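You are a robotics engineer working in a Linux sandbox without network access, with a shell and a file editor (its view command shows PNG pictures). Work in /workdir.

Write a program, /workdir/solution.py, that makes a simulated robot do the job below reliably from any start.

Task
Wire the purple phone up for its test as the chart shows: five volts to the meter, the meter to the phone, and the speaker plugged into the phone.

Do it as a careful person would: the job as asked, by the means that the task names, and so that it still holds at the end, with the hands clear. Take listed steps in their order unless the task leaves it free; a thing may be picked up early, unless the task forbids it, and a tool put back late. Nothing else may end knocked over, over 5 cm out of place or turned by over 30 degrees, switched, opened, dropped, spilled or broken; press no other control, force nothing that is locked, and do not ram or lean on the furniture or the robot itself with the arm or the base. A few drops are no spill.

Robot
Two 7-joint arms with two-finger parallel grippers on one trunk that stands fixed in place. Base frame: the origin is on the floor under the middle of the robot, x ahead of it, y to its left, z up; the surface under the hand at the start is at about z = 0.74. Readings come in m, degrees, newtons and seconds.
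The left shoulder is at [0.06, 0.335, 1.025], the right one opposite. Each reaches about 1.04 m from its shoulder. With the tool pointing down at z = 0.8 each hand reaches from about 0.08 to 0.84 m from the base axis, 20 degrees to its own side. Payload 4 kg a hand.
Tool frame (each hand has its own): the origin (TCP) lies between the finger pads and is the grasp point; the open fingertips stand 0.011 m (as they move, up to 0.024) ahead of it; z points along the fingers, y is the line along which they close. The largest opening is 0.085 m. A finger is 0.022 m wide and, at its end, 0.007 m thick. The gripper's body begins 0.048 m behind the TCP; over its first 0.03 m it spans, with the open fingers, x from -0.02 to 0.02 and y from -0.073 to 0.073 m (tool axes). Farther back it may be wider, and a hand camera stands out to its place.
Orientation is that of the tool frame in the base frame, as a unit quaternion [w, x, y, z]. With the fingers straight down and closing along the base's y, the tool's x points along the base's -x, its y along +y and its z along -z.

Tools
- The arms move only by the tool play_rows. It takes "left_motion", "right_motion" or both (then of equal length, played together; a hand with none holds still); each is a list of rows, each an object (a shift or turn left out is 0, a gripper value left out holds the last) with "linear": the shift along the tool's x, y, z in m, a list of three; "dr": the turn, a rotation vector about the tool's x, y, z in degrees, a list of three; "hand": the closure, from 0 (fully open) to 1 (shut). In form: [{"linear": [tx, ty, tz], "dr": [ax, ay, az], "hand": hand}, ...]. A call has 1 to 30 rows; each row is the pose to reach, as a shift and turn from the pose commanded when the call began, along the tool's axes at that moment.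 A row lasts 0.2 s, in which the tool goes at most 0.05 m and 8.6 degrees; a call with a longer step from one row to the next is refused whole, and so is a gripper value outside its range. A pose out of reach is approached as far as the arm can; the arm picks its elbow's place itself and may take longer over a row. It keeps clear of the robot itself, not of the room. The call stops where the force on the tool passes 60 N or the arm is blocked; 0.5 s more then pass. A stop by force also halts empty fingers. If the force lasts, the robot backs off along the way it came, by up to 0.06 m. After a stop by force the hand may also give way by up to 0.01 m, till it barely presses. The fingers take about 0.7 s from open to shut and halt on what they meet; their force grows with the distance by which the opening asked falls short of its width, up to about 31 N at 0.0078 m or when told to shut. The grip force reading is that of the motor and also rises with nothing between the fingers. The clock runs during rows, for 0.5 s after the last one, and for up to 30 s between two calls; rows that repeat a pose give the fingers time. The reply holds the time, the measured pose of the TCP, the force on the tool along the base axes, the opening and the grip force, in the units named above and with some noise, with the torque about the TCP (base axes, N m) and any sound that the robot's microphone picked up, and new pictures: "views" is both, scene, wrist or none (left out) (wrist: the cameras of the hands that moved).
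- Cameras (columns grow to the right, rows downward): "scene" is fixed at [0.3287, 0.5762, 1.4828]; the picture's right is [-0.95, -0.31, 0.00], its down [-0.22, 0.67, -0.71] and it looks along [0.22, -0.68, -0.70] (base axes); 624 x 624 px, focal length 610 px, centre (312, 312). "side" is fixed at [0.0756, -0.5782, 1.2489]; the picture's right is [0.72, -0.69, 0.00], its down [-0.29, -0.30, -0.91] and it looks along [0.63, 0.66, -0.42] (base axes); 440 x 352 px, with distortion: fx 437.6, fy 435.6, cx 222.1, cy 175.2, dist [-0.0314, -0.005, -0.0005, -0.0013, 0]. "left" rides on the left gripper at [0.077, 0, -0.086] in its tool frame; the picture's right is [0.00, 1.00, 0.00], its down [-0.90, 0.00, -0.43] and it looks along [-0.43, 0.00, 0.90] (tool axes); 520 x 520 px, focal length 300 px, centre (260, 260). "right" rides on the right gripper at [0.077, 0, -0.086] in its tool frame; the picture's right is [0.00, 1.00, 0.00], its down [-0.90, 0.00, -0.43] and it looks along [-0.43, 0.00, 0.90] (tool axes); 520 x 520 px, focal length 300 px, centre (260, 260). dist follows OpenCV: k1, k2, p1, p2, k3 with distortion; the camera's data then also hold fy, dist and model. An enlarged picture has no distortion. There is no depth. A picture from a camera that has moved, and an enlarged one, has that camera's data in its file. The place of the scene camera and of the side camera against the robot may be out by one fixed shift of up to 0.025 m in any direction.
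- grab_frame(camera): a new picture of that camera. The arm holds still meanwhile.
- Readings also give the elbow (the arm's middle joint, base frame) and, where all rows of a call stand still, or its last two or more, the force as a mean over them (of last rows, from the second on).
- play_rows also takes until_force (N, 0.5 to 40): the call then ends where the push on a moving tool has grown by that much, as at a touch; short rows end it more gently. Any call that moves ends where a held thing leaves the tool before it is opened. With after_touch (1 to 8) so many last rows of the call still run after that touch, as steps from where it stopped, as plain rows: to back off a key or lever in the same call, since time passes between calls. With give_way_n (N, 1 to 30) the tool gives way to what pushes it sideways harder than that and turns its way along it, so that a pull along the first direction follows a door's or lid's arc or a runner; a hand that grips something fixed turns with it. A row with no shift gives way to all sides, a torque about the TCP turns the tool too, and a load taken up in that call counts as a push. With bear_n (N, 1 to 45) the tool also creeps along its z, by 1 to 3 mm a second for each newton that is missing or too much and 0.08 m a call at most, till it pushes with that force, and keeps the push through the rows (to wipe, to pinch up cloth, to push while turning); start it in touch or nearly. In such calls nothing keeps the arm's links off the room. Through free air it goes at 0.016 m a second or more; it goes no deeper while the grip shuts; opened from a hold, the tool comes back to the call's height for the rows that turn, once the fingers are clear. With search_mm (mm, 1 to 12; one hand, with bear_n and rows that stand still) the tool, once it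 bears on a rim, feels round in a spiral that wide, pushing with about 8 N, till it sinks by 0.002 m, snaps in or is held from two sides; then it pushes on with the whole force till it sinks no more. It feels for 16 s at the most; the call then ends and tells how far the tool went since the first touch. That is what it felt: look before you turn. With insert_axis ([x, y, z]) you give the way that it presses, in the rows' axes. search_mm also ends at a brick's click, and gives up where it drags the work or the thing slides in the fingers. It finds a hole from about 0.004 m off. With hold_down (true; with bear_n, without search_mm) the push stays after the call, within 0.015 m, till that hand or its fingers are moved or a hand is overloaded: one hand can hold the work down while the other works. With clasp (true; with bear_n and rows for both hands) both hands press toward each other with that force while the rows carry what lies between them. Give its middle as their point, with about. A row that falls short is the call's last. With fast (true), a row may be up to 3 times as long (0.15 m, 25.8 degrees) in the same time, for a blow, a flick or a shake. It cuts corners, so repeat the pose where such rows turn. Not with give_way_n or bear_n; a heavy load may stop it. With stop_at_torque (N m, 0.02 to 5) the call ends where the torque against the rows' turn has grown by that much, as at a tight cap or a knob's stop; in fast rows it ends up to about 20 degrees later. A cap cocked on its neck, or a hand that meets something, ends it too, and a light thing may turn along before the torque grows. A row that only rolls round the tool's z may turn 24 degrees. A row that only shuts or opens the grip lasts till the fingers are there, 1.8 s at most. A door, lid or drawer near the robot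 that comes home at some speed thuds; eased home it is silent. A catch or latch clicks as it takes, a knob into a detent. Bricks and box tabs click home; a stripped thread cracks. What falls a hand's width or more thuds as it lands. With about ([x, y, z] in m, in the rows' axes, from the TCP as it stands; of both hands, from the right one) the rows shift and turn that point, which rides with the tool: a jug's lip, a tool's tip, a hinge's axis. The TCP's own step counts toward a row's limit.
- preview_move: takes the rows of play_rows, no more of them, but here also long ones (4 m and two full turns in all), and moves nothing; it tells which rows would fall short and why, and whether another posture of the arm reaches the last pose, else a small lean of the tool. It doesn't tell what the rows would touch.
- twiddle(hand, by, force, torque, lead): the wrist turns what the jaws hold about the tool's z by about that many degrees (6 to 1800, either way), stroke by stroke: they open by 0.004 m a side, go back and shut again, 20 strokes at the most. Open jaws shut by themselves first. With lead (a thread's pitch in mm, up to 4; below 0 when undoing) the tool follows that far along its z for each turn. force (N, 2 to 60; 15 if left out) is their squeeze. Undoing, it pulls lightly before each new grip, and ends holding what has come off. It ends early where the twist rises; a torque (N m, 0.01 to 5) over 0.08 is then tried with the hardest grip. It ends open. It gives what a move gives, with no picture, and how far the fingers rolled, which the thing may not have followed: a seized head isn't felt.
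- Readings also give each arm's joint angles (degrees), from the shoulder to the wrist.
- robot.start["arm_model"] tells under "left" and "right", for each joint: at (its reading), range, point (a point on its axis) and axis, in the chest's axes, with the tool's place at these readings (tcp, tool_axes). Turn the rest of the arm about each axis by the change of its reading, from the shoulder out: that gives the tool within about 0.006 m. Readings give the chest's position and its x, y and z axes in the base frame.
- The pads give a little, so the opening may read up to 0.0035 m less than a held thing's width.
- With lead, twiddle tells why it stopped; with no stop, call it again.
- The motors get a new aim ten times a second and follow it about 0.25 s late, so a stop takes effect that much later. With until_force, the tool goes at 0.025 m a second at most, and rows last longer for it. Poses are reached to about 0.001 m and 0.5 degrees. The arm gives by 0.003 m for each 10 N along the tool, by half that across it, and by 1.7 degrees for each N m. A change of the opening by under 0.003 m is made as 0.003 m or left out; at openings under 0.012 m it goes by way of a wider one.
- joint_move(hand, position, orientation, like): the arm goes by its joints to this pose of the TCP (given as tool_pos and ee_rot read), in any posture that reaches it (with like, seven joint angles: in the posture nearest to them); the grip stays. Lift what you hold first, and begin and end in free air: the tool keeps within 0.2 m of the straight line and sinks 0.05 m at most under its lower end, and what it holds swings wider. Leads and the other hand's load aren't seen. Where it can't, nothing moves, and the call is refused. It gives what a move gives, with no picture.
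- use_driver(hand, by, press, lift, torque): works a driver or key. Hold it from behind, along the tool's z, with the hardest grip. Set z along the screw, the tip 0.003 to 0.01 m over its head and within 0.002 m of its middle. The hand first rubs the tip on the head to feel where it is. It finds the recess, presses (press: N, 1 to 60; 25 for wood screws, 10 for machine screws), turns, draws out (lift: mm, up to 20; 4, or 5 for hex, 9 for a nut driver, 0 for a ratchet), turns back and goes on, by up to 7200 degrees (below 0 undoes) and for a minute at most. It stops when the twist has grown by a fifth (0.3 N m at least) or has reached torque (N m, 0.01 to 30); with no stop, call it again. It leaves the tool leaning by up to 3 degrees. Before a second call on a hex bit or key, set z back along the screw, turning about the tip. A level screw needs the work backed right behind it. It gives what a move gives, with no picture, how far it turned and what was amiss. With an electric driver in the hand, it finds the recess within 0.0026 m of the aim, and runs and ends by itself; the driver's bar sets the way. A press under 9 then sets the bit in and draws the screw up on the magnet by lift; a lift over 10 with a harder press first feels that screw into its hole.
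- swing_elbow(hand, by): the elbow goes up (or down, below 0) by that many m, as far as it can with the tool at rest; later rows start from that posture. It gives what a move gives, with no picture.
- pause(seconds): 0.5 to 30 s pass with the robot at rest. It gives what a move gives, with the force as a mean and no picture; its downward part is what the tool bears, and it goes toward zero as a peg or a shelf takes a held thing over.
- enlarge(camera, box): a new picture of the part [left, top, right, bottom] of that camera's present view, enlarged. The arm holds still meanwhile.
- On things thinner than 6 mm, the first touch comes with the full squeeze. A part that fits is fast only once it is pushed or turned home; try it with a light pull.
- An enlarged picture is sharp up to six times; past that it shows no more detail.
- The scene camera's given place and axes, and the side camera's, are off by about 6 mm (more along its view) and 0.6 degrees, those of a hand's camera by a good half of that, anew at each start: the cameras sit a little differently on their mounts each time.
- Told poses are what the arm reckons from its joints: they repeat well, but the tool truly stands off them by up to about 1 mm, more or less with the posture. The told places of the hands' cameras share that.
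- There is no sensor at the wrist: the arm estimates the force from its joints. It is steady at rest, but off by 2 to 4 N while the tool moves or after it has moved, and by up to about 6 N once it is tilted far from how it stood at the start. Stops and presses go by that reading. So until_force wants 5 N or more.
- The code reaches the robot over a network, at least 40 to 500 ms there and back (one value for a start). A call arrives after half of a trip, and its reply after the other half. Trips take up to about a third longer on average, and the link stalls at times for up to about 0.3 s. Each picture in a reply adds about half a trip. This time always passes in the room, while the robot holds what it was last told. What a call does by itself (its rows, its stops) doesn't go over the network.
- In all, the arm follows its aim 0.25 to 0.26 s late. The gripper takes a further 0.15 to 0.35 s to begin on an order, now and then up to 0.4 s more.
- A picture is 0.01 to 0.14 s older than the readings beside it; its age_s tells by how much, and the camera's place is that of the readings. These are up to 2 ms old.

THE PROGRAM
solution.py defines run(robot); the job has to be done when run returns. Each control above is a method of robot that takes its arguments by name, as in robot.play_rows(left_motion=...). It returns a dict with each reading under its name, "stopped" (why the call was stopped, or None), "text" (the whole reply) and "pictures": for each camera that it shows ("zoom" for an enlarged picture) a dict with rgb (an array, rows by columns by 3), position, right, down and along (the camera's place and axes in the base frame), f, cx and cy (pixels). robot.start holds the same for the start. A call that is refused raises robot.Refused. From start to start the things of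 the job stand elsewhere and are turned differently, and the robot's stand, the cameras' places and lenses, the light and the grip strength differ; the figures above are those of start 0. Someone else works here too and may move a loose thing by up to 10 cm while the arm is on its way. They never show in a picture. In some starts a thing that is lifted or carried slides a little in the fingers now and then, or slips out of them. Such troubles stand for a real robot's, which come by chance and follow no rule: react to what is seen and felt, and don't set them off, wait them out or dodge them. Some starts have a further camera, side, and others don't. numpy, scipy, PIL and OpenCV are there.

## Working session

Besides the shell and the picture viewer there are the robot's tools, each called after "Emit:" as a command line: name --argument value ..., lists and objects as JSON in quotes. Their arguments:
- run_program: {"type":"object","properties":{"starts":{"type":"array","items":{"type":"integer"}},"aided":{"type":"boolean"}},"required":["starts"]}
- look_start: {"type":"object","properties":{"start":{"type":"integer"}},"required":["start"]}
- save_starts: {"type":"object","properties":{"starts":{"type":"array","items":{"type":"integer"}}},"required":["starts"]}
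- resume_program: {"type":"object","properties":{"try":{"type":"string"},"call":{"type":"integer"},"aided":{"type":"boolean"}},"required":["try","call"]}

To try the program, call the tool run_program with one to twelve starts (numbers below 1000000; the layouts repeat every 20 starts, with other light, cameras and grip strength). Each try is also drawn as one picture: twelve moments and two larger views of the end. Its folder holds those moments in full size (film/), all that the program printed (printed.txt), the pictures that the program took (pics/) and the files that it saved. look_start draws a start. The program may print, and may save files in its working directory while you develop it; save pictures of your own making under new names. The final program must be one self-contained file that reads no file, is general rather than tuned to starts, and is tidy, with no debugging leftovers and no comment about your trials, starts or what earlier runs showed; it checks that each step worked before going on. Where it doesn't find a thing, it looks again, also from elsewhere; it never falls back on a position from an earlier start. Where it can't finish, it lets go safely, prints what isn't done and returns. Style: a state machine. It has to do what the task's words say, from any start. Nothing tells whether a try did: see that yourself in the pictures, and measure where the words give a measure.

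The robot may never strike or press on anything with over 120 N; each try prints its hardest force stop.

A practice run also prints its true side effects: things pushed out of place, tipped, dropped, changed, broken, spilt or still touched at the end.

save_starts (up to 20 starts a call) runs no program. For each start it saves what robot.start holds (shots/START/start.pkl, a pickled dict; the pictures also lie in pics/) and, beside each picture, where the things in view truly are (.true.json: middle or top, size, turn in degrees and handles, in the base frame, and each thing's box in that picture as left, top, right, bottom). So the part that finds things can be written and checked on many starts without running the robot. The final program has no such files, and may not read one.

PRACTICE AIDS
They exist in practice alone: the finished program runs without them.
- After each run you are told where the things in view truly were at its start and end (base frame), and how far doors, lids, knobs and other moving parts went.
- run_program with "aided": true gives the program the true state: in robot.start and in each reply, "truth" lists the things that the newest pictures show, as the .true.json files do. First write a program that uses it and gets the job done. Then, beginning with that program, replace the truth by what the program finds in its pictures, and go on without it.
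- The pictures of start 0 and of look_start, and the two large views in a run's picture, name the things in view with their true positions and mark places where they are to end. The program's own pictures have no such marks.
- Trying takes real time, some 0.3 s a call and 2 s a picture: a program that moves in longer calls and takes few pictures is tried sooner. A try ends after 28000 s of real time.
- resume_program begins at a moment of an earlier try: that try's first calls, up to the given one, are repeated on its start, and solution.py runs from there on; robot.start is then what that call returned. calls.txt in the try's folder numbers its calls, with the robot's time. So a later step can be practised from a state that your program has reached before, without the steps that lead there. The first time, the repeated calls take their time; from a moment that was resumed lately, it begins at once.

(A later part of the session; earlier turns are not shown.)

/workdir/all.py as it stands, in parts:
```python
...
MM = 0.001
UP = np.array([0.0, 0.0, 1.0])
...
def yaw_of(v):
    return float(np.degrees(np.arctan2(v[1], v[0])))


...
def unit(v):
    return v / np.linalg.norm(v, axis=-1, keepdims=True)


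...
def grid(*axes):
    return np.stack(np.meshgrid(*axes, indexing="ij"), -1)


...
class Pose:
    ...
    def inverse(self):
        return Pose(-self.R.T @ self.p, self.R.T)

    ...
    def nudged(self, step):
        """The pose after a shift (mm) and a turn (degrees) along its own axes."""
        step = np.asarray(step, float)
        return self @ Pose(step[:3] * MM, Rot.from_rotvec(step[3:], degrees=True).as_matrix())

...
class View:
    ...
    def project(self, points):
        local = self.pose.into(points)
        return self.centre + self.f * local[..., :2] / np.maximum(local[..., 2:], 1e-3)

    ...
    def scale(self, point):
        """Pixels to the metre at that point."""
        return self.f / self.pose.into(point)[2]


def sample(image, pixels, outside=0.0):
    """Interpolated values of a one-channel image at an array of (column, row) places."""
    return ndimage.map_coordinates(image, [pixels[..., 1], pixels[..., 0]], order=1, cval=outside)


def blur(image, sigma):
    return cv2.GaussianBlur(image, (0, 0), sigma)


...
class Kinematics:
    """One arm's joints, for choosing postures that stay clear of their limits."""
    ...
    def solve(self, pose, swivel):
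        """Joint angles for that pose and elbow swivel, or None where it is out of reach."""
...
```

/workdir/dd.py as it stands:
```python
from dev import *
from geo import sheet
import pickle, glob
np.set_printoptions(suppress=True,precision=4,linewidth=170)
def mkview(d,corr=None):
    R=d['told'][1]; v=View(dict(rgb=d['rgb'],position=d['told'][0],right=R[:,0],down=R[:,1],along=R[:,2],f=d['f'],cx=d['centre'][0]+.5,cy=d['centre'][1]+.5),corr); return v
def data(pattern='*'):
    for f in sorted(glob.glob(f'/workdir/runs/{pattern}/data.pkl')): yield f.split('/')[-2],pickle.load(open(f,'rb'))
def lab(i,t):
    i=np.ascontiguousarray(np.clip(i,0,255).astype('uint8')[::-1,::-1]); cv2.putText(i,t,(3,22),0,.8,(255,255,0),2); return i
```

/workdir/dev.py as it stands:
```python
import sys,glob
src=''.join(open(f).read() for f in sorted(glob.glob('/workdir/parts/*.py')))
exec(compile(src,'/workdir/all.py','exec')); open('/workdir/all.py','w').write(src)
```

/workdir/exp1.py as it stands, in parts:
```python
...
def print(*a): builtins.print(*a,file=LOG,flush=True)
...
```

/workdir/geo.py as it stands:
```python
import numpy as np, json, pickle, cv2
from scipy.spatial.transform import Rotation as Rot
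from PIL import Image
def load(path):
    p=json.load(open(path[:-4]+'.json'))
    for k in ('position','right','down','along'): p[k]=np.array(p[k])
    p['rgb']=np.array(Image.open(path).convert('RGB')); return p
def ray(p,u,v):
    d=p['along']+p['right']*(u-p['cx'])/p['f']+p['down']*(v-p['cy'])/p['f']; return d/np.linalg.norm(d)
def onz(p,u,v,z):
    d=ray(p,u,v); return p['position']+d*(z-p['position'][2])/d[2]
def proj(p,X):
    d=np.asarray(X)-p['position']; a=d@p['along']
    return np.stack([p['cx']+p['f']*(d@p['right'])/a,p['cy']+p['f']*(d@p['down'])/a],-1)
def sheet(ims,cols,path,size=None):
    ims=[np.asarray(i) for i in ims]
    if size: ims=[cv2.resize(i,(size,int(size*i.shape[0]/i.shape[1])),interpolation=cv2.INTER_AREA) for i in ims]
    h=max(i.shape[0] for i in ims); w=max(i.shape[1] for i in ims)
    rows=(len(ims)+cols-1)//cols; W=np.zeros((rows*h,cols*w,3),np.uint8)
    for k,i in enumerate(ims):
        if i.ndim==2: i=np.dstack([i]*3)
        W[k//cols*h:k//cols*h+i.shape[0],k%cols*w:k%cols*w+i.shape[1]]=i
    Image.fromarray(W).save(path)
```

Emit:
run_program --starts '[2,3,4,5,6,7,9,10,11,12,13,18]' --aided true

```text
start 2: the program crashed; ended at 38 s after 33 calls; force stops 0; side effects: none; picture: runs/008_start2/film.png
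truly, at the start (base frame, m): red lead middle [0.476, 0.094, 0.742]; red barrel plug middle [0.568, 0.098, 0.745], turned -122.0 degrees; red barrel plug middle [0.517, 0.011, 0.745], turned -118.0 degrees; white lead middle [0.482, 0.084, 0.744]; wide white plug middle [0.525, 0.181, 0.745], turned -54.0 degrees; narrow white plug middle [0.579, 0.049, 0.744], turned -75.0 degrees; green lead middle [0.551, -0.156, 0.743]; green jack plug middle [0.605, -0.096, 0.745], turned -97.0 degrees; yellow foam pad middle [0.465, -0.352, 0.744], turned -91.0 degrees; silver pressure plate middle [0.63, -0.361, 0.745], turned -93.0 degrees
truly, at the end (base frame, m): red lead middle [0.476, 0.094, 0.742]; red barrel plug middle [0.568, 0.098, 0.745], turned -122.0 degrees; red barrel plug middle [0.517, 0.011, 0.745], turned -118.0 degrees; white lead middle [0.482, 0.084, 0.744]; wide white plug middle [0.525, 0.181, 0.745], turned -54.0 degrees; narrow white plug middle [0.579, 0.049, 0.744], turned -75.0 degrees; green lead middle [0.551, -0.156, 0.743]; green jack plug middle [0.605, -0.096, 0.745], turned -97.0 degrees; yellow foam pad middle [0.465, -0.352, 0.744], turned -91.0 degrees; green rubber bed middle [0.46, -0.447, 0.744], turned -95.0 degrees; silver pressure plate middle [0.63, -0.361, 0.745], turned -93.0 degrees; screen press middle [0.543, -0.572, 0.775], turned -93.0 degrees; gold phone body middle [0.625, -0.456, 0.744], turned -92.0 degrees
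Traceback (most recent call last):
  File "solution.py", line 375, in run
    a.move(a.aim(F,yaw,25,.165)); keep(f'{name}_2',a,a.look(F,.1))
    ~~~~~~^^^^^^^^^^^^^^^^^^^^^^
  File "solution.py", line 267, in move
    raise Trouble(f"the {self.name} arm fell short of its aim")
<run_path>.Trouble: the left arm fell short of its aim

start 3: the program crashed; ended at 40 s after 33 calls; force stops 0; side effects: none; picture: runs/008_start3/film.png
truly, at the start (base frame, m): red lead middle [0.59, 0.242, 0.742]; red barrel plug middle [0.678, 0.27, 0.745], turned -106.0 degrees; red barrel plug middle [0.652, 0.173, 0.745], turned -106.0 degrees; white lead middle [0.567, 0.074, 0.742]; wide white plug middle [0.663, 0.076, 0.744], turned -122.0 degrees; narrow white plug middle [0.606, -0.012, 0.744], turned -122.0 degrees; green lead middle [0.527, -0.161, 0.743]; green jack plug middle [0.555, -0.095, 0.745], turned -96.0 degrees; yellow foam pad middle [0.442, -0.337, 0.744], turned -97.0 degrees
truly, at the end (base frame, m): red lead middle [0.59, 0.242, 0.742]; red barrel plug middle [0.678, 0.27, 0.745], turned -106.0 degrees; red barrel plug middle [0.652, 0.173, 0.745], turned -106.0 degrees; white lead middle [0.567, 0.074, 0.742]; wide white plug middle [0.663, 0.076, 0.744], turned -122.0 degrees; narrow white plug middle [0.606, -0.012, 0.744], turned -122.0 degrees; green lead middle [0.527, -0.161, 0.743]; green jack plug middle [0.555, -0.095, 0.745], turned -96.0 degrees; yellow foam pad middle [0.442, -0.337, 0.744], turned -97.0 degrees; green rubber bed middle [0.428, -0.431, 0.744], turned -101.0 degrees; screen press middle [0.499, -0.563, 0.775], turned -99.0 degrees; silver pressure plate middle [0.605, -0.361, 0.745], turned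 -99.0 degrees; gold phone body middle [0.591, -0.455, 0.744], turned -98.0 degrees
Traceback (most recent call last):
  File "solution.py", line 375, in run
    a.move(a.aim(F,yaw,25,.165)); keep(f'{name}_2',a,a.look(F,.1))
    ~~~~~~^^^^^^^^^^^^^^^^^^^^^^
  File "solution.py", line 267, in move
    raise Trouble(f"the {self.name} arm fell short of its aim")
<run_path>.Trouble: the left arm fell short of its aim

start 4: the program crashed; ended at 43 s after 33 calls; force stops 0; side effects: none; picture: runs/008_start4/film.png
truly, at the start (base frame, m): red lead middle [0.416, 0.161, 0.742]; red barrel plug middle [0.508, 0.162, 0.745], turned -123.0 degrees; red barrel plug middle [0.454, 0.077, 0.745], turned -122.0 degrees; white lead middle [0.495, -0.113, 0.746]; wide white plug middle [0.587, -0.091, 0.744], turned -109.0 degrees; narrow white plug middle [0.552, -0.19, 0.744], turned -109.0 degrees; green lead middle [0.437, -0.223, 0.743]; green jack plug middle [0.467, -0.152, 0.745], turned -101.0 degrees; silver pressure plate middle [0.511, -0.438, 0.745], turned -98.0 degrees; yellow foam pad middle [0.347, -0.413, 0.744], turned -96.0 degrees; gold phone body middle [0.497, -0.532, 0.744], turned -97.0 degrees; green rubber bed middle [0.334, -0.507, 0.744], turned -100.0 degrees
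truly, at the end (base frame, m): red lead middle [0.416, 0.161, 0.742]; red barrel plug middle [0.508, 0.162, 0.745], turned -123.0 degrees; red barrel plug middle [0.454, 0.077, 0.745], turned -122.0 degrees; white lead middle [0.495, -0.113, 0.746]; wide white plug middle [0.587, -0.091, 0.744], turned -109.0 degrees; narrow white plug middle [0.552, -0.19, 0.744], turned -109.0 degrees; green lead middle [0.437, -0.223, 0.743]; green jack plug middle [0.467, -0.152, 0.745], turned -101.0 degrees; yellow foam pad middle [0.347, -0.413, 0.744], turned -96.0 degrees; green rubber bed middle [0.334, -0.507, 0.744], turned -100.0 degrees; silver pressure plate middle [0.511, -0.438, 0.745], turned -98.0 degrees; gold phone body middle [0.497, -0.532, 0.744], turned -97.0 degrees; screen press middle [0.405, -0.639, 0.775], turned -98.0 degrees
Traceback (most recent call last):
  File "solution.py", line 375, in run
    a.move(a.aim(F,yaw,25,.165)); keep(f'{name}_2',a,a.look(F,.1))
    ~~~~~~^^^^^^^^^^^^^^^^^^^^^^
  File "solution.py", line 267, in move
    raise Trouble(f"the {self.name} arm fell short of its aim")
<run_path>.Trouble: the left arm fell short of its aim

start 5: the program ran to its end; ended at 77 s after 81 calls; force stops 0; side effects: tr red b is still touched; picture: runs/008_start5/film.png
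truly, at the start (base frame, m): red lead middle [0.438, 0.234, 0.742]; red barrel plug middle [0.528, 0.252, 0.745], turned -112.0 degrees; red barrel plug middle [0.492, 0.159, 0.745], turned -112.0 degrees; white lead middle [0.452, 0.04, 0.742]; wide white plug middle [0.519, 0.109, 0.744], turned -77.0 degrees; narrow white plug middle [0.541, 0.006, 0.744], turned -77.0 degrees; green lead middle [0.459, -0.112, 0.743]; green jack plug middle [0.507, -0.048, 0.745], turned -101.0 degrees; yellow foam pad middle [0.366, -0.305, 0.744], turned -95.0 degrees; silver pressure plate middle [0.529, -0.325, 0.745], turned -97.0 degrees
truly, at the end (base frame, m): red lead middle [0.412, 0.23, 0.758]; red barrel plug middle [0.506, 0.246, 0.746], turned -109.0 degrees; red barrel plug middle [0.462, 0.159, 0.786], turned -112.0 degrees; white lead middle [0.452, 0.04, 0.742]; wide white plug middle [0.519, 0.109, 0.744], turned -77.0 degrees; narrow white plug middle [0.541, 0.006, 0.744], turned -77.0 degrees; green lead middle [0.459, -0.112, 0.743]; green jack plug middle [0.507, -0.048, 0.745], turned -101.0 degrees; green rubber bed middle [0.354, -0.4, 0.744], turned -99.0 degrees; yellow foam pad middle [0.366, -0.305, 0.744], turned -95.0 degrees; screen press middle [0.43, -0.529, 0.775], turned -97.0 degrees; gold phone body middle [0.518, -0.419, 0.744], turned -96.0 degrees; silver pressure plate middle [0.529, -0.325, 0.745], turned -97.0 degrees; white touch screen middle [0.485, -0.659, 0.755], turned -98.0 degrees; screen mat middle [0.485, -0.659, 0.747], turned -97.0 degrees

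start 6: the program crashed; ended at 59 s after 33 calls; force stops 0; side effects: none; picture: runs/008_start6/film.png
truly, at the start (base frame, m): red lead middle [0.442, 0.212, 0.742]; red barrel plug middle [0.511, 0.275, 0.745], turned -81.0 degrees; red barrel plug middle [0.527, 0.176, 0.745], turned -80.0 degrees; white lead middle [0.357, 0.088, 0.742]; wide white plug middle [0.403, 0.171, 0.745], turned -64.0 degrees; narrow white plug middle [0.451, 0.076, 0.744], turned -63.0 degrees; green lead middle [0.479, -0.134, 0.743]; green jack plug middle [0.508, -0.052, 0.745], turned -74.0 degrees; yellow foam pad middle [0.437, -0.34, 0.744], turned -80.0 degrees; silver pressure plate middle [0.6, -0.317, 0.745], turned -82.0 degrees; green rubber bed middle [0.45, -0.434, 0.744], turned -84.0 degrees
truly, at the end (base frame, m): red lead middle [0.442, 0.212, 0.742]; red barrel plug middle [0.511, 0.275, 0.745], turned -81.0 degrees; red barrel plug middle [0.527, 0.176, 0.745], turned -80.0 degrees; white lead middle [0.357, 0.088, 0.742]; wide white plug middle [0.403, 0.171, 0.745], turned -64.0 degrees; narrow white plug middle [0.451, 0.076, 0.744], turned -63.0 degrees; green lead middle [0.479, -0.134, 0.743]; green jack plug middle [0.508, -0.052, 0.745], turned -74.0 degrees; yellow foam pad middle [0.437, -0.34, 0.744], turned -80.0 degrees; green rubber bed middle [0.45, -0.434, 0.744], turned -84.0 degrees; silver pressure plate middle [0.6, -0.317, 0.745], turned -82.0 degrees; screen press middle [0.556, -0.541, 0.775], turned -82.0 degrees; gold phone body middle [0.614, -0.411, 0.744], turned -81.0 degrees
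Traceback (most recent call last):
  File "solution.py", line 375, in run
    a.move(a.aim(F,yaw,25,.165)); keep(f'{name}_2',a,a.look(F,.1))
    ~~~~~~^^^^^^^^^^^^^^^^^^^^^^
  File "solution.py", line 267, in move
    raise Trouble(f"the {self.name} arm fell short of its aim")
<run_path>.Trouble: the left arm fell short of its aim

start 7: the program ran to its end; ended at 94 s after 81 calls; force stops 0; side effects: tr red a is still touched; picture: runs/008_start7/film.png
truly, at the start (base frame, m): red lead middle [0.444, 0.074, 0.742]; red barrel plug middle [0.467, 0.164, 0.745], turned -47.0 degrees; red barrel plug middle [0.535, 0.09, 0.745], turned -47.0 degrees; white lead middle [0.602, -0.15, 0.742]; wide white plug middle [0.645, -0.065, 0.744], turned -60.0 degrees; narrow white plug middle [0.696, -0.156, 0.744], turned -60.0 degrees; green lead middle [0.571, -0.22, 0.744]; green jack plug middle [0.597, -0.151, 0.745], turned -84.0 degrees; yellow foam pad middle [0.542, -0.423, 0.744], turned -76.0 degrees; silver pressure plate middle [0.704, -0.39, 0.745], turned -78.0 degrees; green rubber bed middle [0.561, -0.516, 0.744], turned -80.0 degrees
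truly, at the end (base frame, m): red lead middle [0.414, 0.079, 0.759]; red barrel plug middle [0.437, 0.164, 0.786], turned -47.0 degrees; red barrel plug middle [0.507, 0.094, 0.746], turned -51.0 degrees; white lead middle [0.602, -0.15, 0.742]; wide white plug middle [0.645, -0.065, 0.744], turned -60.0 degrees; narrow white plug middle [0.696, -0.156, 0.744], turned -60.0 degrees; green lead middle [0.571, -0.22, 0.744]; green jack plug middle [0.597, -0.151, 0.745], turned -84.0 degrees; yellow foam pad middle [0.542, -0.423, 0.744], turned -76.0 degrees; green rubber bed middle [0.561, -0.516, 0.744], turned -80.0 degrees

start 9: the program crashed; ended at 43 s after 33 calls; force stops 0; side effects: none; picture: runs/008_start9/film.png
truly, at the start (base frame, m): red lead middle [0.441, 0.023, 0.742]; red barrel plug middle [0.491, 0.1, 0.745], turned -66.0 degrees; red barrel plug middle [0.532, 0.009, 0.745], turned -66.0 degrees; white lead middle [0.355, 0.013, 0.743]; wide white plug middle [0.445, 0.047, 0.745], turned -102.0 degrees; narrow white plug middle [0.421, -0.055, 0.744], turned -103.0 degrees; green lead middle [0.433, -0.174, 0.743]; green jack plug middle [0.447, -0.104, 0.745], turned -88.0 degrees; yellow foam pad middle [0.382, -0.364, 0.744], turned -86.0 degrees; silver pressure plate middle [0.546, -0.358, 0.745], turned -88.0 degrees
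truly, at the end (base frame, m): red lead middle [0.441, 0.023, 0.742]; red barrel plug middle [0.491, 0.1, 0.745], turned -66.0 degrees; red barrel plug middle [0.532, 0.009, 0.745], turned -66.0 degrees; white lead middle [0.355, 0.013, 0.743]; wide white plug middle [0.445, 0.047, 0.745], turned -102.0 degrees; narrow white plug middle [0.421, -0.055, 0.744], turned -103.0 degrees; green lead middle [0.433, -0.174, 0.743]; green jack plug middle [0.447, -0.104, 0.745], turned -88.0 degrees; yellow foam pad middle [0.382, -0.364, 0.744], turned -86.0 degrees; green rubber bed middle [0.385, -0.459, 0.744], turned -90.0 degrees; silver pressure plate middle [0.546, -0.358, 0.745], turned -88.0 degrees; gold phone body middle [0.55, -0.453, 0.744], turned -87.0 degrees; screen press middle [0.479, -0.576, 0.775], turned -88.0 degrees
Traceback (most recent call last):
  File "solution.py", line 375, in run
    a.move(a.aim(F,yaw,25,.165)); keep(f'{name}_2',a,a.look(F,.1))
    ~~~~~~^^^^^^^^^^^^^^^^^^^^^^
  File "solution.py", line 267, in move
    raise Trouble(f"the {self.name} arm fell short of its aim")
<run_path>.Trouble: the left arm fell short of its aim

start 10: the program crashed; ended at 39 s after 33 calls; force stops 0; side effects: none; picture: runs/008_start10/film.png
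truly, at the start (base frame, m): red lead middle [0.42, 0.082, 0.742]; red barrel plug middle [0.5, 0.127, 0.745], turned -93.0 degrees; red barrel plug middle [0.494, 0.028, 0.745], turned -93.0 degrees; white lead middle [0.516, 0.08, 0.742]; wide white plug middle [0.608, 0.11, 0.744], turned -105.0 degrees; narrow white plug middle [0.579, 0.009, 0.744], turned -105.0 degrees; green lead middle [0.503, -0.158, 0.743]; green jack plug middle [0.527, -0.09, 0.745], turned -97.0 degrees; yellow foam pad middle [0.421, -0.338, 0.744], turned -96.0 degrees; silver pressure plate middle [0.584, -0.36, 0.745], turned -98.0 degrees; green rubber bed middle [0.408, -0.432, 0.744], turned -100.0 degrees
truly, at the end (base frame, m): red lead middle [0.42, 0.082, 0.742]; red barrel plug middle [0.5, 0.127, 0.745], turned -93.0 degrees; red barrel plug middle [0.494, 0.028, 0.745], turned -93.0 degrees; white lead middle [0.516, 0.08, 0.742]; wide white plug middle [0.608, 0.11, 0.744], turned -105.0 degrees; narrow white plug middle [0.579, 0.009, 0.744], turned -105.0 degrees; green lead middle [0.503, -0.158, 0.743]; green jack plug middle [0.527, -0.09, 0.745], turned -97.0 degrees; yellow foam pad middle [0.421, -0.338, 0.744], turned -96.0 degrees; green rubber bed middle [0.408, -0.432, 0.744], turned -100.0 degrees; silver pressure plate middle [0.584, -0.36, 0.745], turned -98.0 degrees; screen press middle [0.481, -0.563, 0.775], turned -98.0 degrees; gold phone body middle [0.571, -0.454, 0.744], turned -97.0 degrees
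Traceback (most recent call last):
  File "solution.py", line 375, in run
    a.move(a.aim(F,yaw,25,.165)); keep(f'{name}_2',a,a.look(F,.1))
    ~~~~~~^^^^^^^^^^^^^^^^^^^^^^
  File "solution.py", line 267, in move
    raise Trouble(f"the {self.name} arm fell short of its aim")
<run_path>.Trouble: the left arm fell short of its aim

start 11: the program crashed; ended at 39 s after 35 calls; force stops 0; side effects: none; picture: runs/008_start11/film.png
truly, at the start (base frame, m): red lead middle [0.378, 0.04, 0.742]; red barrel plug middle [0.409, 0.127, 0.745], turned -52.0 degrees; red barrel plug middle [0.471, 0.048, 0.745], turned -52.0 degrees; white lead middle [0.53, -0.053, 0.742]; wide white plug middle [0.58, 0.028, 0.744], turned -65.0 degrees; narrow white plug middle [0.623, -0.068, 0.744], turned -65.0 degrees; green lead middle [0.626, -0.192, 0.743]; green jack plug middle [0.598, -0.133, 0.745], turned -57.0 degrees
truly, at the end (base frame, m): red lead middle [0.378, 0.04, 0.742]; red barrel plug middle [0.409, 0.127, 0.745], turned -52.0 degrees; red barrel plug middle [0.471, 0.048, 0.745], turned -52.0 degrees; white lead middle [0.53, -0.053, 0.742]; wide white plug middle [0.58, 0.028, 0.744], turned -65.0 degrees; narrow white plug middle [0.623, -0.068, 0.744], turned -65.0 degrees; green lead middle [0.626, -0.192, 0.743]; green jack plug middle [0.598, -0.133, 0.745], turned -57.0 degrees; yellow foam pad middle [0.679, -0.372, 0.744], turned -55.0 degrees
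Traceback (most recent call last):
  File "solution.py", line 379, in run
    o.move(o.pose.shifted(UP*(1.0-o.pose.p[2])),park[o])
    ~~~~~~^^^^^^^^^^^^^^^^^^^^^^^^^^^^^^^^^^^^^^^^^^^^^^
  File "solution.py", line 267, in move
    raise Trouble(f"the {self.name} arm fell short of its aim")
<run_path>.Trouble: the left arm fell short of its aim

start 12: the program crashed; ended at 39 s after 33 calls; force stops 0; side effects: none; picture: runs/008_start12/film.png
truly, at the start (base frame, m): red lead middle [0.407, 0.183, 0.742]; red barrel plug middle [0.499, 0.173, 0.745], turned -129.0 degrees; red barrel plug middle [0.436, 0.095, 0.745], turned -129.0 degrees; white lead middle [0.366, -0.01, 0.742]; wide white plug middle [0.458, 0.018, 0.744], turned -107.0 degrees; narrow white plug middle [0.426, -0.082, 0.744], turned -107.0 degrees; green lead middle [0.409, -0.26, 0.743]; green jack plug middle [0.447, -0.218, 0.745], turned -98.0 degrees; yellow foam pad middle [0.321, -0.411, 0.744], turned -96.0 degrees; silver pressure plate middle [0.484, -0.435, 0.745], turned -98.0 degrees
truly, at the end (base frame, m): red lead middle [0.407, 0.183, 0.742]; red barrel plug middle [0.499, 0.173, 0.745], turned -129.0 degrees; red barrel plug middle [0.436, 0.095, 0.745], turned -129.0 degrees; white lead middle [0.366, -0.01, 0.742]; wide white plug middle [0.458, 0.018, 0.744], turned -107.0 degrees; narrow white plug middle [0.426, -0.082, 0.744], turned -107.0 degrees; green lead middle [0.409, -0.26, 0.743]; green jack plug middle [0.447, -0.218, 0.745], turned -98.0 degrees; yellow foam pad middle [0.321, -0.411, 0.744], turned -96.0 degrees; silver pressure plate middle [0.484, -0.435, 0.745], turned -98.0 degrees; green rubber bed middle [0.307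, -0.505, 0.744], turned -100.0 degrees; gold phone body middle [0.47, -0.529, 0.744], turned -97.0 degrees; screen press middle [0.379, -0.637, 0.775], turned -98.0 degrees
Traceback (most recent call last):
  File "solution.py", line 375, in run
    a.move(a.aim(F,yaw,25,.165)); keep(f'{name}_2',a,a.look(F,.1))
    ~~~~~~^^^^^^^^^^^^^^^^^^^^^^
  File "solution.py", line 267, in move
    raise Trouble(f"the {self.name} arm fell short of its aim")
<run_path>.Trouble: the left arm fell short of its aim

start 13: the program crashed; ended at 47 s after 35 calls; force stops 0; side effects: none; picture: runs/008_start13/film.png
truly, at the start (base frame, m): red lead middle [0.531, 0.225, 0.742]; red barrel plug middle [0.622, 0.237, 0.745], turned -115.0 degrees; red barrel plug middle [0.58, 0.146, 0.745], turned -115.0 degrees; white lead middle [0.516, -0.058, 0.746]; wide white plug middle [0.6, -0.014, 0.744], turned -95.0 degrees; narrow white plug middle [0.589, -0.119, 0.744], turned -95.0 degrees; green lead middle [0.478, -0.163, 0.743]; green jack plug middle [0.501, -0.089, 0.745], turned -91.0 degrees; yellow foam pad middle [0.4, -0.343, 0.744], turned -94.0 degrees; silver pressure plate middle [0.564, -0.361, 0.745], turned -96.0 degrees
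truly, at the end (base frame, m): red lead middle [0.531, 0.225, 0.742]; red barrel plug middle [0.622, 0.237, 0.745], turned -115.0 degrees; red barrel plug middle [0.58, 0.146, 0.745], turned -115.0 degrees; white lead middle [0.516, -0.058, 0.746]; wide white plug middle [0.6, -0.014, 0.744], turned -95.0 degrees; narrow white plug middle [0.589, -0.119, 0.744], turned -95.0 degrees; green lead middle [0.478, -0.163, 0.743]; green jack plug middle [0.501, -0.089, 0.745], turned -91.0 degrees; yellow foam pad middle [0.4, -0.343, 0.744], turned -94.0 degrees; green rubber bed middle [0.389, -0.437, 0.744], turned -98.0 degrees; silver pressure plate middle [0.564, -0.361, 0.745], turned -96.0 degrees; gold phone body middle [0.553, -0.456, 0.744], turned -95.0 degrees; screen press middle [0.465, -0.566, 0.775], turned -96.0 degrees
Traceback (most recent call last):
  File "solution.py", line 379, in run
    o.move(o.pose.shifted(UP*(1.0-o.pose.p[2])),park[o])
    ~~~~~~^^^^^^^^^^^^^^^^^^^^^^^^^^^^^^^^^^^^^^^^^^^^^^
  File "solution.py", line 267, in move
    raise Trouble(f"the {self.name} arm fell short of its aim")
<run_path>.Trouble: the left arm fell short of its aim

start 18: the program ran to its end; ended at 118 s after 81 calls; force stops 0; side effects: tr red a is still touched; picture: runs/008_start18/film.png
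truly, at the start (base frame, m): red lead middle [0.415, 0.096, 0.742]; red barrel plug middle [0.464, 0.175, 0.745], turned -65.0 degrees; red barrel plug middle [0.506, 0.084, 0.745], turned -65.0 degrees; white lead middle [0.454, -0.079, 0.742]; wide white plug middle [0.511, -0.002, 0.744], turned -70.0 degrees; narrow white plug middle [0.546, -0.1, 0.744], turned -70.0 degrees; green lead middle [0.616, -0.213, 0.743]; green jack plug middle [0.596, -0.163, 0.745], turned -54.0 degrees
truly, at the end (base frame, m): red lead middle [0.387, 0.102, 0.759]; red barrel plug middle [0.434, 0.174, 0.786], turned -65.0 degrees; red barrel plug middle [0.481, 0.095, 0.746], turned -65.0 degrees; white lead middle [0.454, -0.079, 0.742]; wide white plug middle [0.511, -0.002, 0.744], turned -70.0 degrees; narrow white plug middle [0.546, -0.1, 0.744], turned -70.0 degrees; green lead middle [0.616, -0.213, 0.743]; green jack plug middle [0.596, -0.163, 0.745], turned -54.0 degrees; yellow foam pad middle [0.656, -0.374, 0.744], turned -54.0 degrees
```

```bash
cd /workdir; tail -12 runs/008_start2/calls.txt; python3 - <<'E'
from dd import *
s=pickle.load(open('shots/2/start.pkl','rb')); k=Kinematics(s,'left')
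for n,D in data('008_start[2356]'):
    for t in ['meter_0','meter_1','meter_2','supply_0','supply_1','supply_2']:
        if t in D:
            P=Pose(*D[t]['tool']); print(n,t,P.p,round(yaw_of(np.cross(P.R[:,1],UP))),[None if q is None else q.round()[4:] for q in (k.solve(P,w) for w in (0,25,45,65))])
E
```

```text
22 26.7 s play_rows
23 29.3 s play_rows
24 29.4 s enlarge
25 31.2 s play_rows
26 31.3 s enlarge
27 32.8 s play_rows
28 32.9 s enlarge
29 34.2 s play_rows
30 34.3 s enlarge
31 36.2 s play_rows
32 36.3 s enlarge
33 37.5 s play_rows
008_start2 meter_0 [0.6412 0.0677 0.8666] 18 [array([ 24.,  45., 115.]), array([53., 56., 96.]), array([71., 68., 89.]), array([86., 82., 85.])]
008_start2 meter_1 [0.6429 0.0977 0.8664] -22 [array([  -2.,   29., -178.]), array([ 43.,  36., 147.]), array([ 66.,  49., 133.]), array([ 81.,  63., 127.])]
008_start2 meter_2 [0.6596 0.0794 0.8413] -2 [array([ 21.,  28., 138.]), array([ 59.,  40., 112.]), array([ 77.,  55., 104.]), array([ 91.,  70., 102.])]
008_start2 supply_0 [0.6548 0.2007 0.8656] 18 [array([ 21.,  35., 128.]), array([ 55.,  47., 104.]), array([72., 61., 95.]), array([86., 77., 92.])]
008_start2 supply_1 [0.6553 0.2283 0.866 ] -22 [array([ -12.,   28., -155.]), array([ 37.,  33., 165.]), array([ 62.,  45., 148.]), array([ 78.,  60., 141.])]
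008_start3 meter_0 [0.6537 0.0722 0.8652] 10 [array([ 21.,  42., 126.]), array([ 52.,  53., 106.]), array([71., 65., 98.]), array([86., 79., 94.])]
008_start3 meter_1 [0.6591 0.0998 0.8656] -29 [array([ -10.,   31., -162.]), array([ 36.,  35., 163.]), array([ 61.,  47., 147.]), array([ 78.,  61., 140.])]
008_start3 meter_2 [0.6763 0.0825 0.8411] -9 [array([ 13.,  27., 154.]), array([ 55.,  38., 124.]), array([ 75.,  52., 115.]), array([ 90.,  67., 112.])]
008_start3 supply_0 [0.6863 0.2034 0.8657] 11 [array([ 15.,  34., 142.]), array([ 51.,  45., 117.]), array([ 70.,  58., 108.]), array([ 85.,  73., 104.])]
008_start3 supply_1 [0.6921 0.2312 0.8655] -30 [array([ -17.,   35., -142.]), array([  26.,   36., -175.]), array([ 53.,  46., 167.]), array([ 72.,  59., 158.])]
008_start5 meter_0 [0.5539 0.0986 0.8663] 14 [array([ 29.,  34., 110.]), array([59., 49., 86.]), array([74., 65., 78.]), array([86., 82., 75.])]
008_start5 meter_1 [0.5568 0.1285 0.8652] -26 [array([  -5.,   18., -171.]), array([ 54.,  29., 137.]), array([ 74.,  45., 123.]), array([ 85.,  62., 118.])]
008_start5 meter_2 [0.5753 0.1114 0.8412] -6 [array([ 31.,  17., 130.]), array([71., 35., 98.]), array([84., 53., 92.]), array([94., 70., 92.])]
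008_start5 supply_0 [0.5783 0.2289 0.8666] 14 [array([ 26.,  25., 127.]), array([62., 41., 97.]), array([76., 58., 88.]), array([87., 75., 85.])]
008_start5 supply_1 [0.5821 0.2562 0.8662] -26 [array([ -22.,   22., -138.]), array([ 41.,  26., 165.]), array([ 66.,  41., 146.]), array([ 79.,  58., 138.])]
008_start5 supply_2 [0.6003 0.2409 0.8412] -5 [array([  8.,  11., 167.]), array([ 70.,  27., 113.]), array([ 85.,  45., 106.]), array([ 93.,  63., 105.])]
008_start6 meter_0 [0.5273 0.1058 0.8647] 27 [array([31., 40., 93.]), array([58., 55., 72.]), array([72., 70., 64.]), array([83., 87., 60.])]
008_start6 meter_1 [0.5249 0.1324 0.8668] -14 [array([ 15.,  17., 155.]), array([ 63.,  33., 112.]), array([ 78.,  50., 102.]), array([87., 68., 99.])]
008_start6 meter_2 [0.5452 0.1216 0.8416] 7 [array([ 43.,  22., 103.]), array([73., 42., 80.]), array([84., 59., 75.]), array([93., 78., 75.])]
008_start6 supply_0 [0.5186 0.2376 0.866 ] 27 [array([ 35.,  28., 102.]), array([65., 46., 76.]), array([77., 63., 69.]), array([85., 82., 65.])]
008_start6 supply_1 [0.5147 0.2659 0.8658] -13 [array([ -12.,   13., -162.]), array([ 64.,  26., 127.]), array([ 79.,  43., 116.]), array([ 86.,  62., 112.])]
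```

View /workdir/runs/008_start2/film.png

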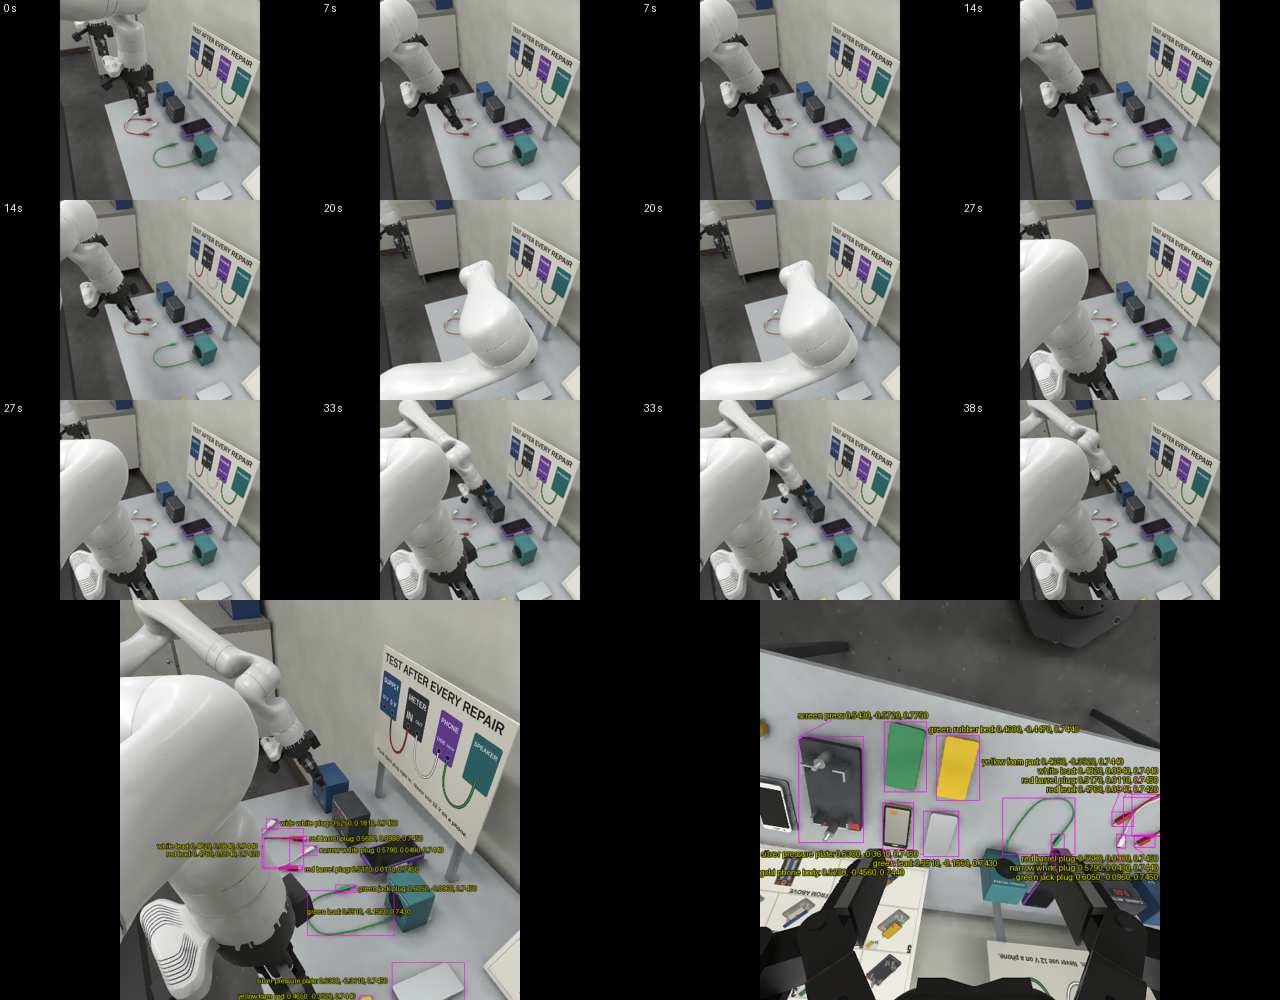

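```bash
cd /workdir; cat > parts/d_calib.py <<'E'


# ---------------------------------------------------------------- edges

def edge_profiles(image, pixels, normals, reach, breadth):
    """The image's slope along each normal, averaged over breadth pixels to both sides."""
    steps = np.arange(-np.ceil(reach) - 1, np.ceil(reach) + 2)
    tangents = normals[:, ::-1] * [1, -1]
    places = (pixels[:, None, None] + steps[None, :, None, None] * normals[:, None, None]
              + np.linspace(-breadth, breadth, 5)[None, None, :, None] * tangents[:, None, None])
    values = sample(image, places, np.nan).mean(2)
    return steps[1:-1], np.nan_to_num(values[:, 2:] - values[:, :-2]) / 2


def peaks(steps, profiles):
    """Place, to a fraction of a step, and height of each profile's highest point."""
    rows = np.arange(len(profiles))
    best = profiles[:, 1:-1].argmax(1) + 1
    before, top, after = (profiles[rows, best + k] for k in (-1, 0, 1))
    fraction = np.clip((after - before) / (2 * np.maximum(2 * top - before - after, 1e-9)), -0.5, 0.5)
    return steps[best] + fraction * (steps[1] - steps[0]), top


# ---------------------------------------------------------------- the camera's place on the hand

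PAD_HALF_WIDTH = 11 * MM
PAD_LENGTH = 37.5 * MM
PAD_FACE = (1.25 * MM, 6.9 * MM)
PAD_TOP = 0.0
PAD_END = 0.0


def fingertip(opening):
    """How far the fingertips stand ahead of the TCP at that opening."""
    return -0.0327 + np.sqrt(0.05715 ** 2 - (opening / 2 - 0.0055) ** 2)


def pad_edges(opening, side):
    """Points on the edges of a pad's light flank, points a step outward of them, and which edges must darken."""
    tip = fingertip(opening)
    inner, outer = (side * (opening / 2 + y) for y in PAD_FACE)
    edges = []
    for z in np.linspace(tip - PAD_LENGTH + 2 * MM, tip - 5 * MM, 10):
        edges.append(([PAD_HALF_WIDTH, inner, z], [0, -side, 0], [0, 0, 1], True))
    for z in np.linspace(tip - PAD_LENGTH + 2 * MM, tip - 17 * MM, 8):
        edges.append(([PAD_HALF_WIDTH, outer, z], [0, side, 0], [0, 0, 1], True))
    for y in np.linspace(inner, outer, 7)[1:-1]:
        edges.append(([PAD_HALF_WIDTH, y, tip - PAD_LENGTH + PAD_TOP], [0, 0, -1], [0, 1, 0], False))
        edges.append(([PAD_HALF_WIDTH, y, tip - 1.5 * MM + PAD_END], [0, 0, 1], [0, 1, 0], False))
    return [np.array(column) for column in zip(*edges)]


def fit_mount(shots, told):
    """The camera's true place in the tool frame, from (view, opening, sides) pictures of the pads."""
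    parts = []
    for view, opening, sides in shots:
        image = np.log(blur(view.rgb.mean(2), 1.5) + 12)
        edges = [np.concatenate(column) for column in zip(*(pad_edges(opening, side) for side in sides))]
        parts.append((view, image, *edges))

    def outline(view, mount, points, outward, along):
        view.pose = mount
        pixels = view.project(points)
        normals = unit(view.project(points + along * MM) - pixels)[:, ::-1] * [1, -1]
        return pixels, normals * np.sign(((view.project(points + outward * MM) - pixels) * normals).sum(1))[:, None]

    def solve(found):
        def residuals(step):
            mount = told.nudged(step)
            misses = [((outline(part[0], mount, *part[2:5])[0] - pixels) * normals).sum(1) * weights
                      for part, (pixels, normals, weights) in zip(parts, found)]
            return np.concatenate(misses + [step[:3] / 4.0, step[3:] / 0.3])
        fit = least_squares(residuals, np.zeros(6), loss="soft_l1", f_scale=1.0)
        return told.nudged(fit.x), np.median(np.abs(fit.fun[:-6]))

    found = []
    for view, image, points, outward, along, darkens in parts:
        pixels, normals = outline(view, told, points, outward, along)
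        slope = np.stack(np.gradient(blur(image, 2.0))[::-1], -1)
        shifts = grid(*[np.arange(-1, 1, 0.02) * view.scale(points[0]) * 9 * MM] * 2).reshape(-1, 1, 2)
        falls = -sum(sample(slope[..., k], pixels + shifts) * normals[:, k] for k in (0, 1))
        score = np.minimum(np.where(darkens, falls, np.abs(falls)), 0.04).sum(1)
        found.append((pixels + shifts[score.argmax(), 0], normals, np.full(len(pixels), 0.3)))
    mount, miss = solve(found)
    for reach in (10, 5, 3):
        found = []
        for view, image, points, outward, along, darkens in parts:
            pixels, normals = outline(view, mount, points, outward, along)
            steps, slopes = edge_profiles(image, pixels, normals, reach, 3.0)
            offsets, heights = peaks(steps, np.where(darkens[:, None], -slopes, np.abs(slopes)))
            found.append((pixels + offsets[:, None] * normals, normals, np.clip(heights / 0.03, 0, 1)))
        mount, miss = solve(found)
    DBG.append([((outline(part[0], mount, *part[2:5])[0] - pixels) * normals).sum(1)/part[0].scale(part[2][0])/MM for part, (pixels, normals, weights) in zip(parts, found)])
    return mount, miss
DBG=[]
E
cat > t_cal.py <<'E'
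from dd import *
import dev,time
print([round(fingertip(w)*1000,1) for w in (0,.011,.025,.085)])
def calib(D,h,which=(0,1,2)):
    told=Pose(*D[h+'_pad0']['mount'])
    sh=[(mkview(D[f'{h}_pad{s}']),.085 if s else D[f'{h}_pad0']['opening'],(s,) if s else (-1,1)) for s in (-1,1,0)]
    m,miss=fit_mount([sh[i] for i in which],told); d=told.inverse()@m
    return m,miss,np.r_[m.p*1000,Rot.from_matrix(d.R).as_rotvec(degrees=True)],sh
if __name__=='__main__':
    M=[];ims=[]
    for n,D in data('00[78]*'):
        for h in ('left','right'):
            t=time.time(); m,miss,x,sh=calib(D,h); M.append(x); print(n,h,x.round(2),round(miss,2),D[h+'_pad0']['opening'],round(time.time()-t,1))
            if len(ims)<6:
              for v,w,sides in sh:
                im=(255*(v.rgb/255)**.6).astype('uint8'); v.pose=m
                for s in sides:
                    for u in v.project(pad_edges(w,s)[0]): cv2.circle(im,tuple(u.round().astype(int)),2,(255,0,0),-1)
                ims.append(im[::-1,::-1])
    M=np.array(M); print(M[::2].mean(0),M[1::2].mean(0),M.std(0))
    for k in range(3):
        r=np.array([d[k] for d in dev.DBG]).reshape(len(M),-1,28)
        for s in range(r.shape[1]): print(k,np.median(r[:,s],0).round(2), np.median(np.abs(r[:,s]-np.median(r[:,s],0))).round(3))
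    sheet(ims,6,'v/a.png',310)
E
python3 t_cal.py
```

```text
[np.float64(24.2), np.float64(24.4), np.float64(24.0), np.float64(10.9)]
007_start1 left [ 72.83  -0.63 -87.5    1.19  -0.78  -0.09] 1.99 0.0248 0.2
007_start1 right [ 76.35   3.65 -86.84   1.62  -0.42   0.32] 1.52 0.0252 0.2
007_start8 left [ 70.97  -6.9  -87.24   5.11   2.11  -1.29] 0.34 0.0248 0.2
007_start8 right [ 74.54  -0.86 -86.06   0.77  -0.84   0.07] 2.1 0.0252 0.2
008_start10 left [ 71.72   2.79 -83.74   1.93  -0.9   -0.03] 1.67 0.0251 0.2
008_start10 right [ 76.91  -1.03 -81.76  -1.34  -0.23  -0.06] 1.93 0.0251 0.2
008_start11 left [ 76.     0.91 -89.08   1.6   -0.34  -0.18] 1.81 0.0252 0.2
008_start11 right [ 74.83  -2.32 -86.34   2.24  -0.05   0.34] 2.08 0.0256 0.2
008_start12 left [ 73.59   1.94 -88.6    1.93  -0.33  -0.02] 1.76 0.0252 0.2
008_start12 right [ 76.42  -0.21 -83.61   2.21  -0.27   0.23] 1.68 0.0256 0.2
008_start13 left [ 76.17   0.44 -88.65   0.82  -0.46  -0.14] 2.09 0.0253 0.2
008_start13 right [ 74.58   2.51 -86.3    2.19  -0.08  -0.06] 2.17 0.0248 0.2
008_start18 left [ 74.29   0.16 -90.63   1.12  -0.78  -0.04] 1.5 0.0252 0.2
008_start18 right [ 80.68   1.09 -87.23   0.63  -0.12   0.06] 2.09 0.0255 0.2
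008_start2 left [ 80.83   0.36 -89.11  -0.96  -0.42   0.12] 1.85 0.0244 0.2
008_start2 right [ 78.69  -2.8  -86.93   2.12  -0.49   0.31] 1.82 0.0248 0.2
008_start3 left [ 75.4    0.94 -88.18   1.25  -0.32  -0.04] 2.13 0.0248 0.2
008_start3 right [ 75.98  -1.19 -86.59  -0.05   0.5   -0.07] 1.57 0.0252 0.2
008_start4 left [ 79.94  -4.67 -82.17  -1.87   0.22  -0.6 ] 1.57 0.0252 0.2
008_start4 right [ 79.04  -1.12 -81.29   0.73  -0.12   0.01] 1.86 0.0252 0.2
008_start5 left [ 73.85   2.36 -88.82  -0.33   0.19  -0.69] 1.3 0.0253 0.2
008_start5 right [ 82.36   0.9  -86.82  -1.42  -0.04  -0.19] 1.56 0.0249 0.2
008_start6 left [ 74.99   0.68 -87.55   2.04  -0.59  -0.09] 2.12 0.0249 0.2
008_start6 right [ 73.5    1.58 -87.9    1.5    1.92   0.34] 1.83 0.0249 0.2
008_start7 left [ 71.38   1.27 -86.33   0.97   0.17   0.13] 2.22 0.0252 0.2
008_start7 right [ 78.6   -2.02 -80.96  -1.14   0.03  -0.08] 1.75 0.0252 0.2
008_start9 left [ 74.73   1.86 -87.79   1.5   -0.86   0.16] 1.76 0.0247 0.2
008_start9 right [ 78.89  -1.48 -87.54   0.19  -0.01   0.05] 1.94 0.0252 0.2
[ 74.7631   0.1079 -87.5288   1.1651  -0.2204  -0.1983] [ 77.2406  -0.2359 -85.4404   0.7318  -0.0156   0.0905] [2.9093 2.2556 2.4734 1.4455 0.6871 0.3319]
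0 [ 0.05  0.14  0.18  0.2   0.21  0.21  0.21  0.21  0.2   0.15  0.17  0.19  0.19  0.17  0.15  0.12  0.07  0.02  0.01  0.16  0.03  0.06  0.03  0.06  0.03  0.09 -0.01  0.13] 0.036
1 [ 0.16  0.19  0.19  0.2   0.2   0.19  0.18  0.17  0.16  0.16  0.18  0.19  0.19  0.19  0.17  0.15  0.15  0.12  0.    0.05 -0.03  0.02 -0.02  0.02  0.    0.03  0.03  0.02] 0.038
2 [0.2  0.21 0.22 0.23 0.24 0.24 0.24 0.24 0.24 0.24 0.25 0.24 0.22 0.2  0.17 0.14 0.12 0.1  0.15 0.04 0.08 0.02 0.14 0.01 0.17 0.02 0.15 0.02] 0.035
2 [ 0.25  0.25  0.25  0.24  0.23  0.23  0.22  0.22  0.21  0.2   0.19  0.2   0.2   0.18  0.18  0.16  0.17  0.16 -0.17 -0.02 -0.19 -0.04 -0.07 -0.04  0.03 -0.04  0.16 -0.01] 0.042
```

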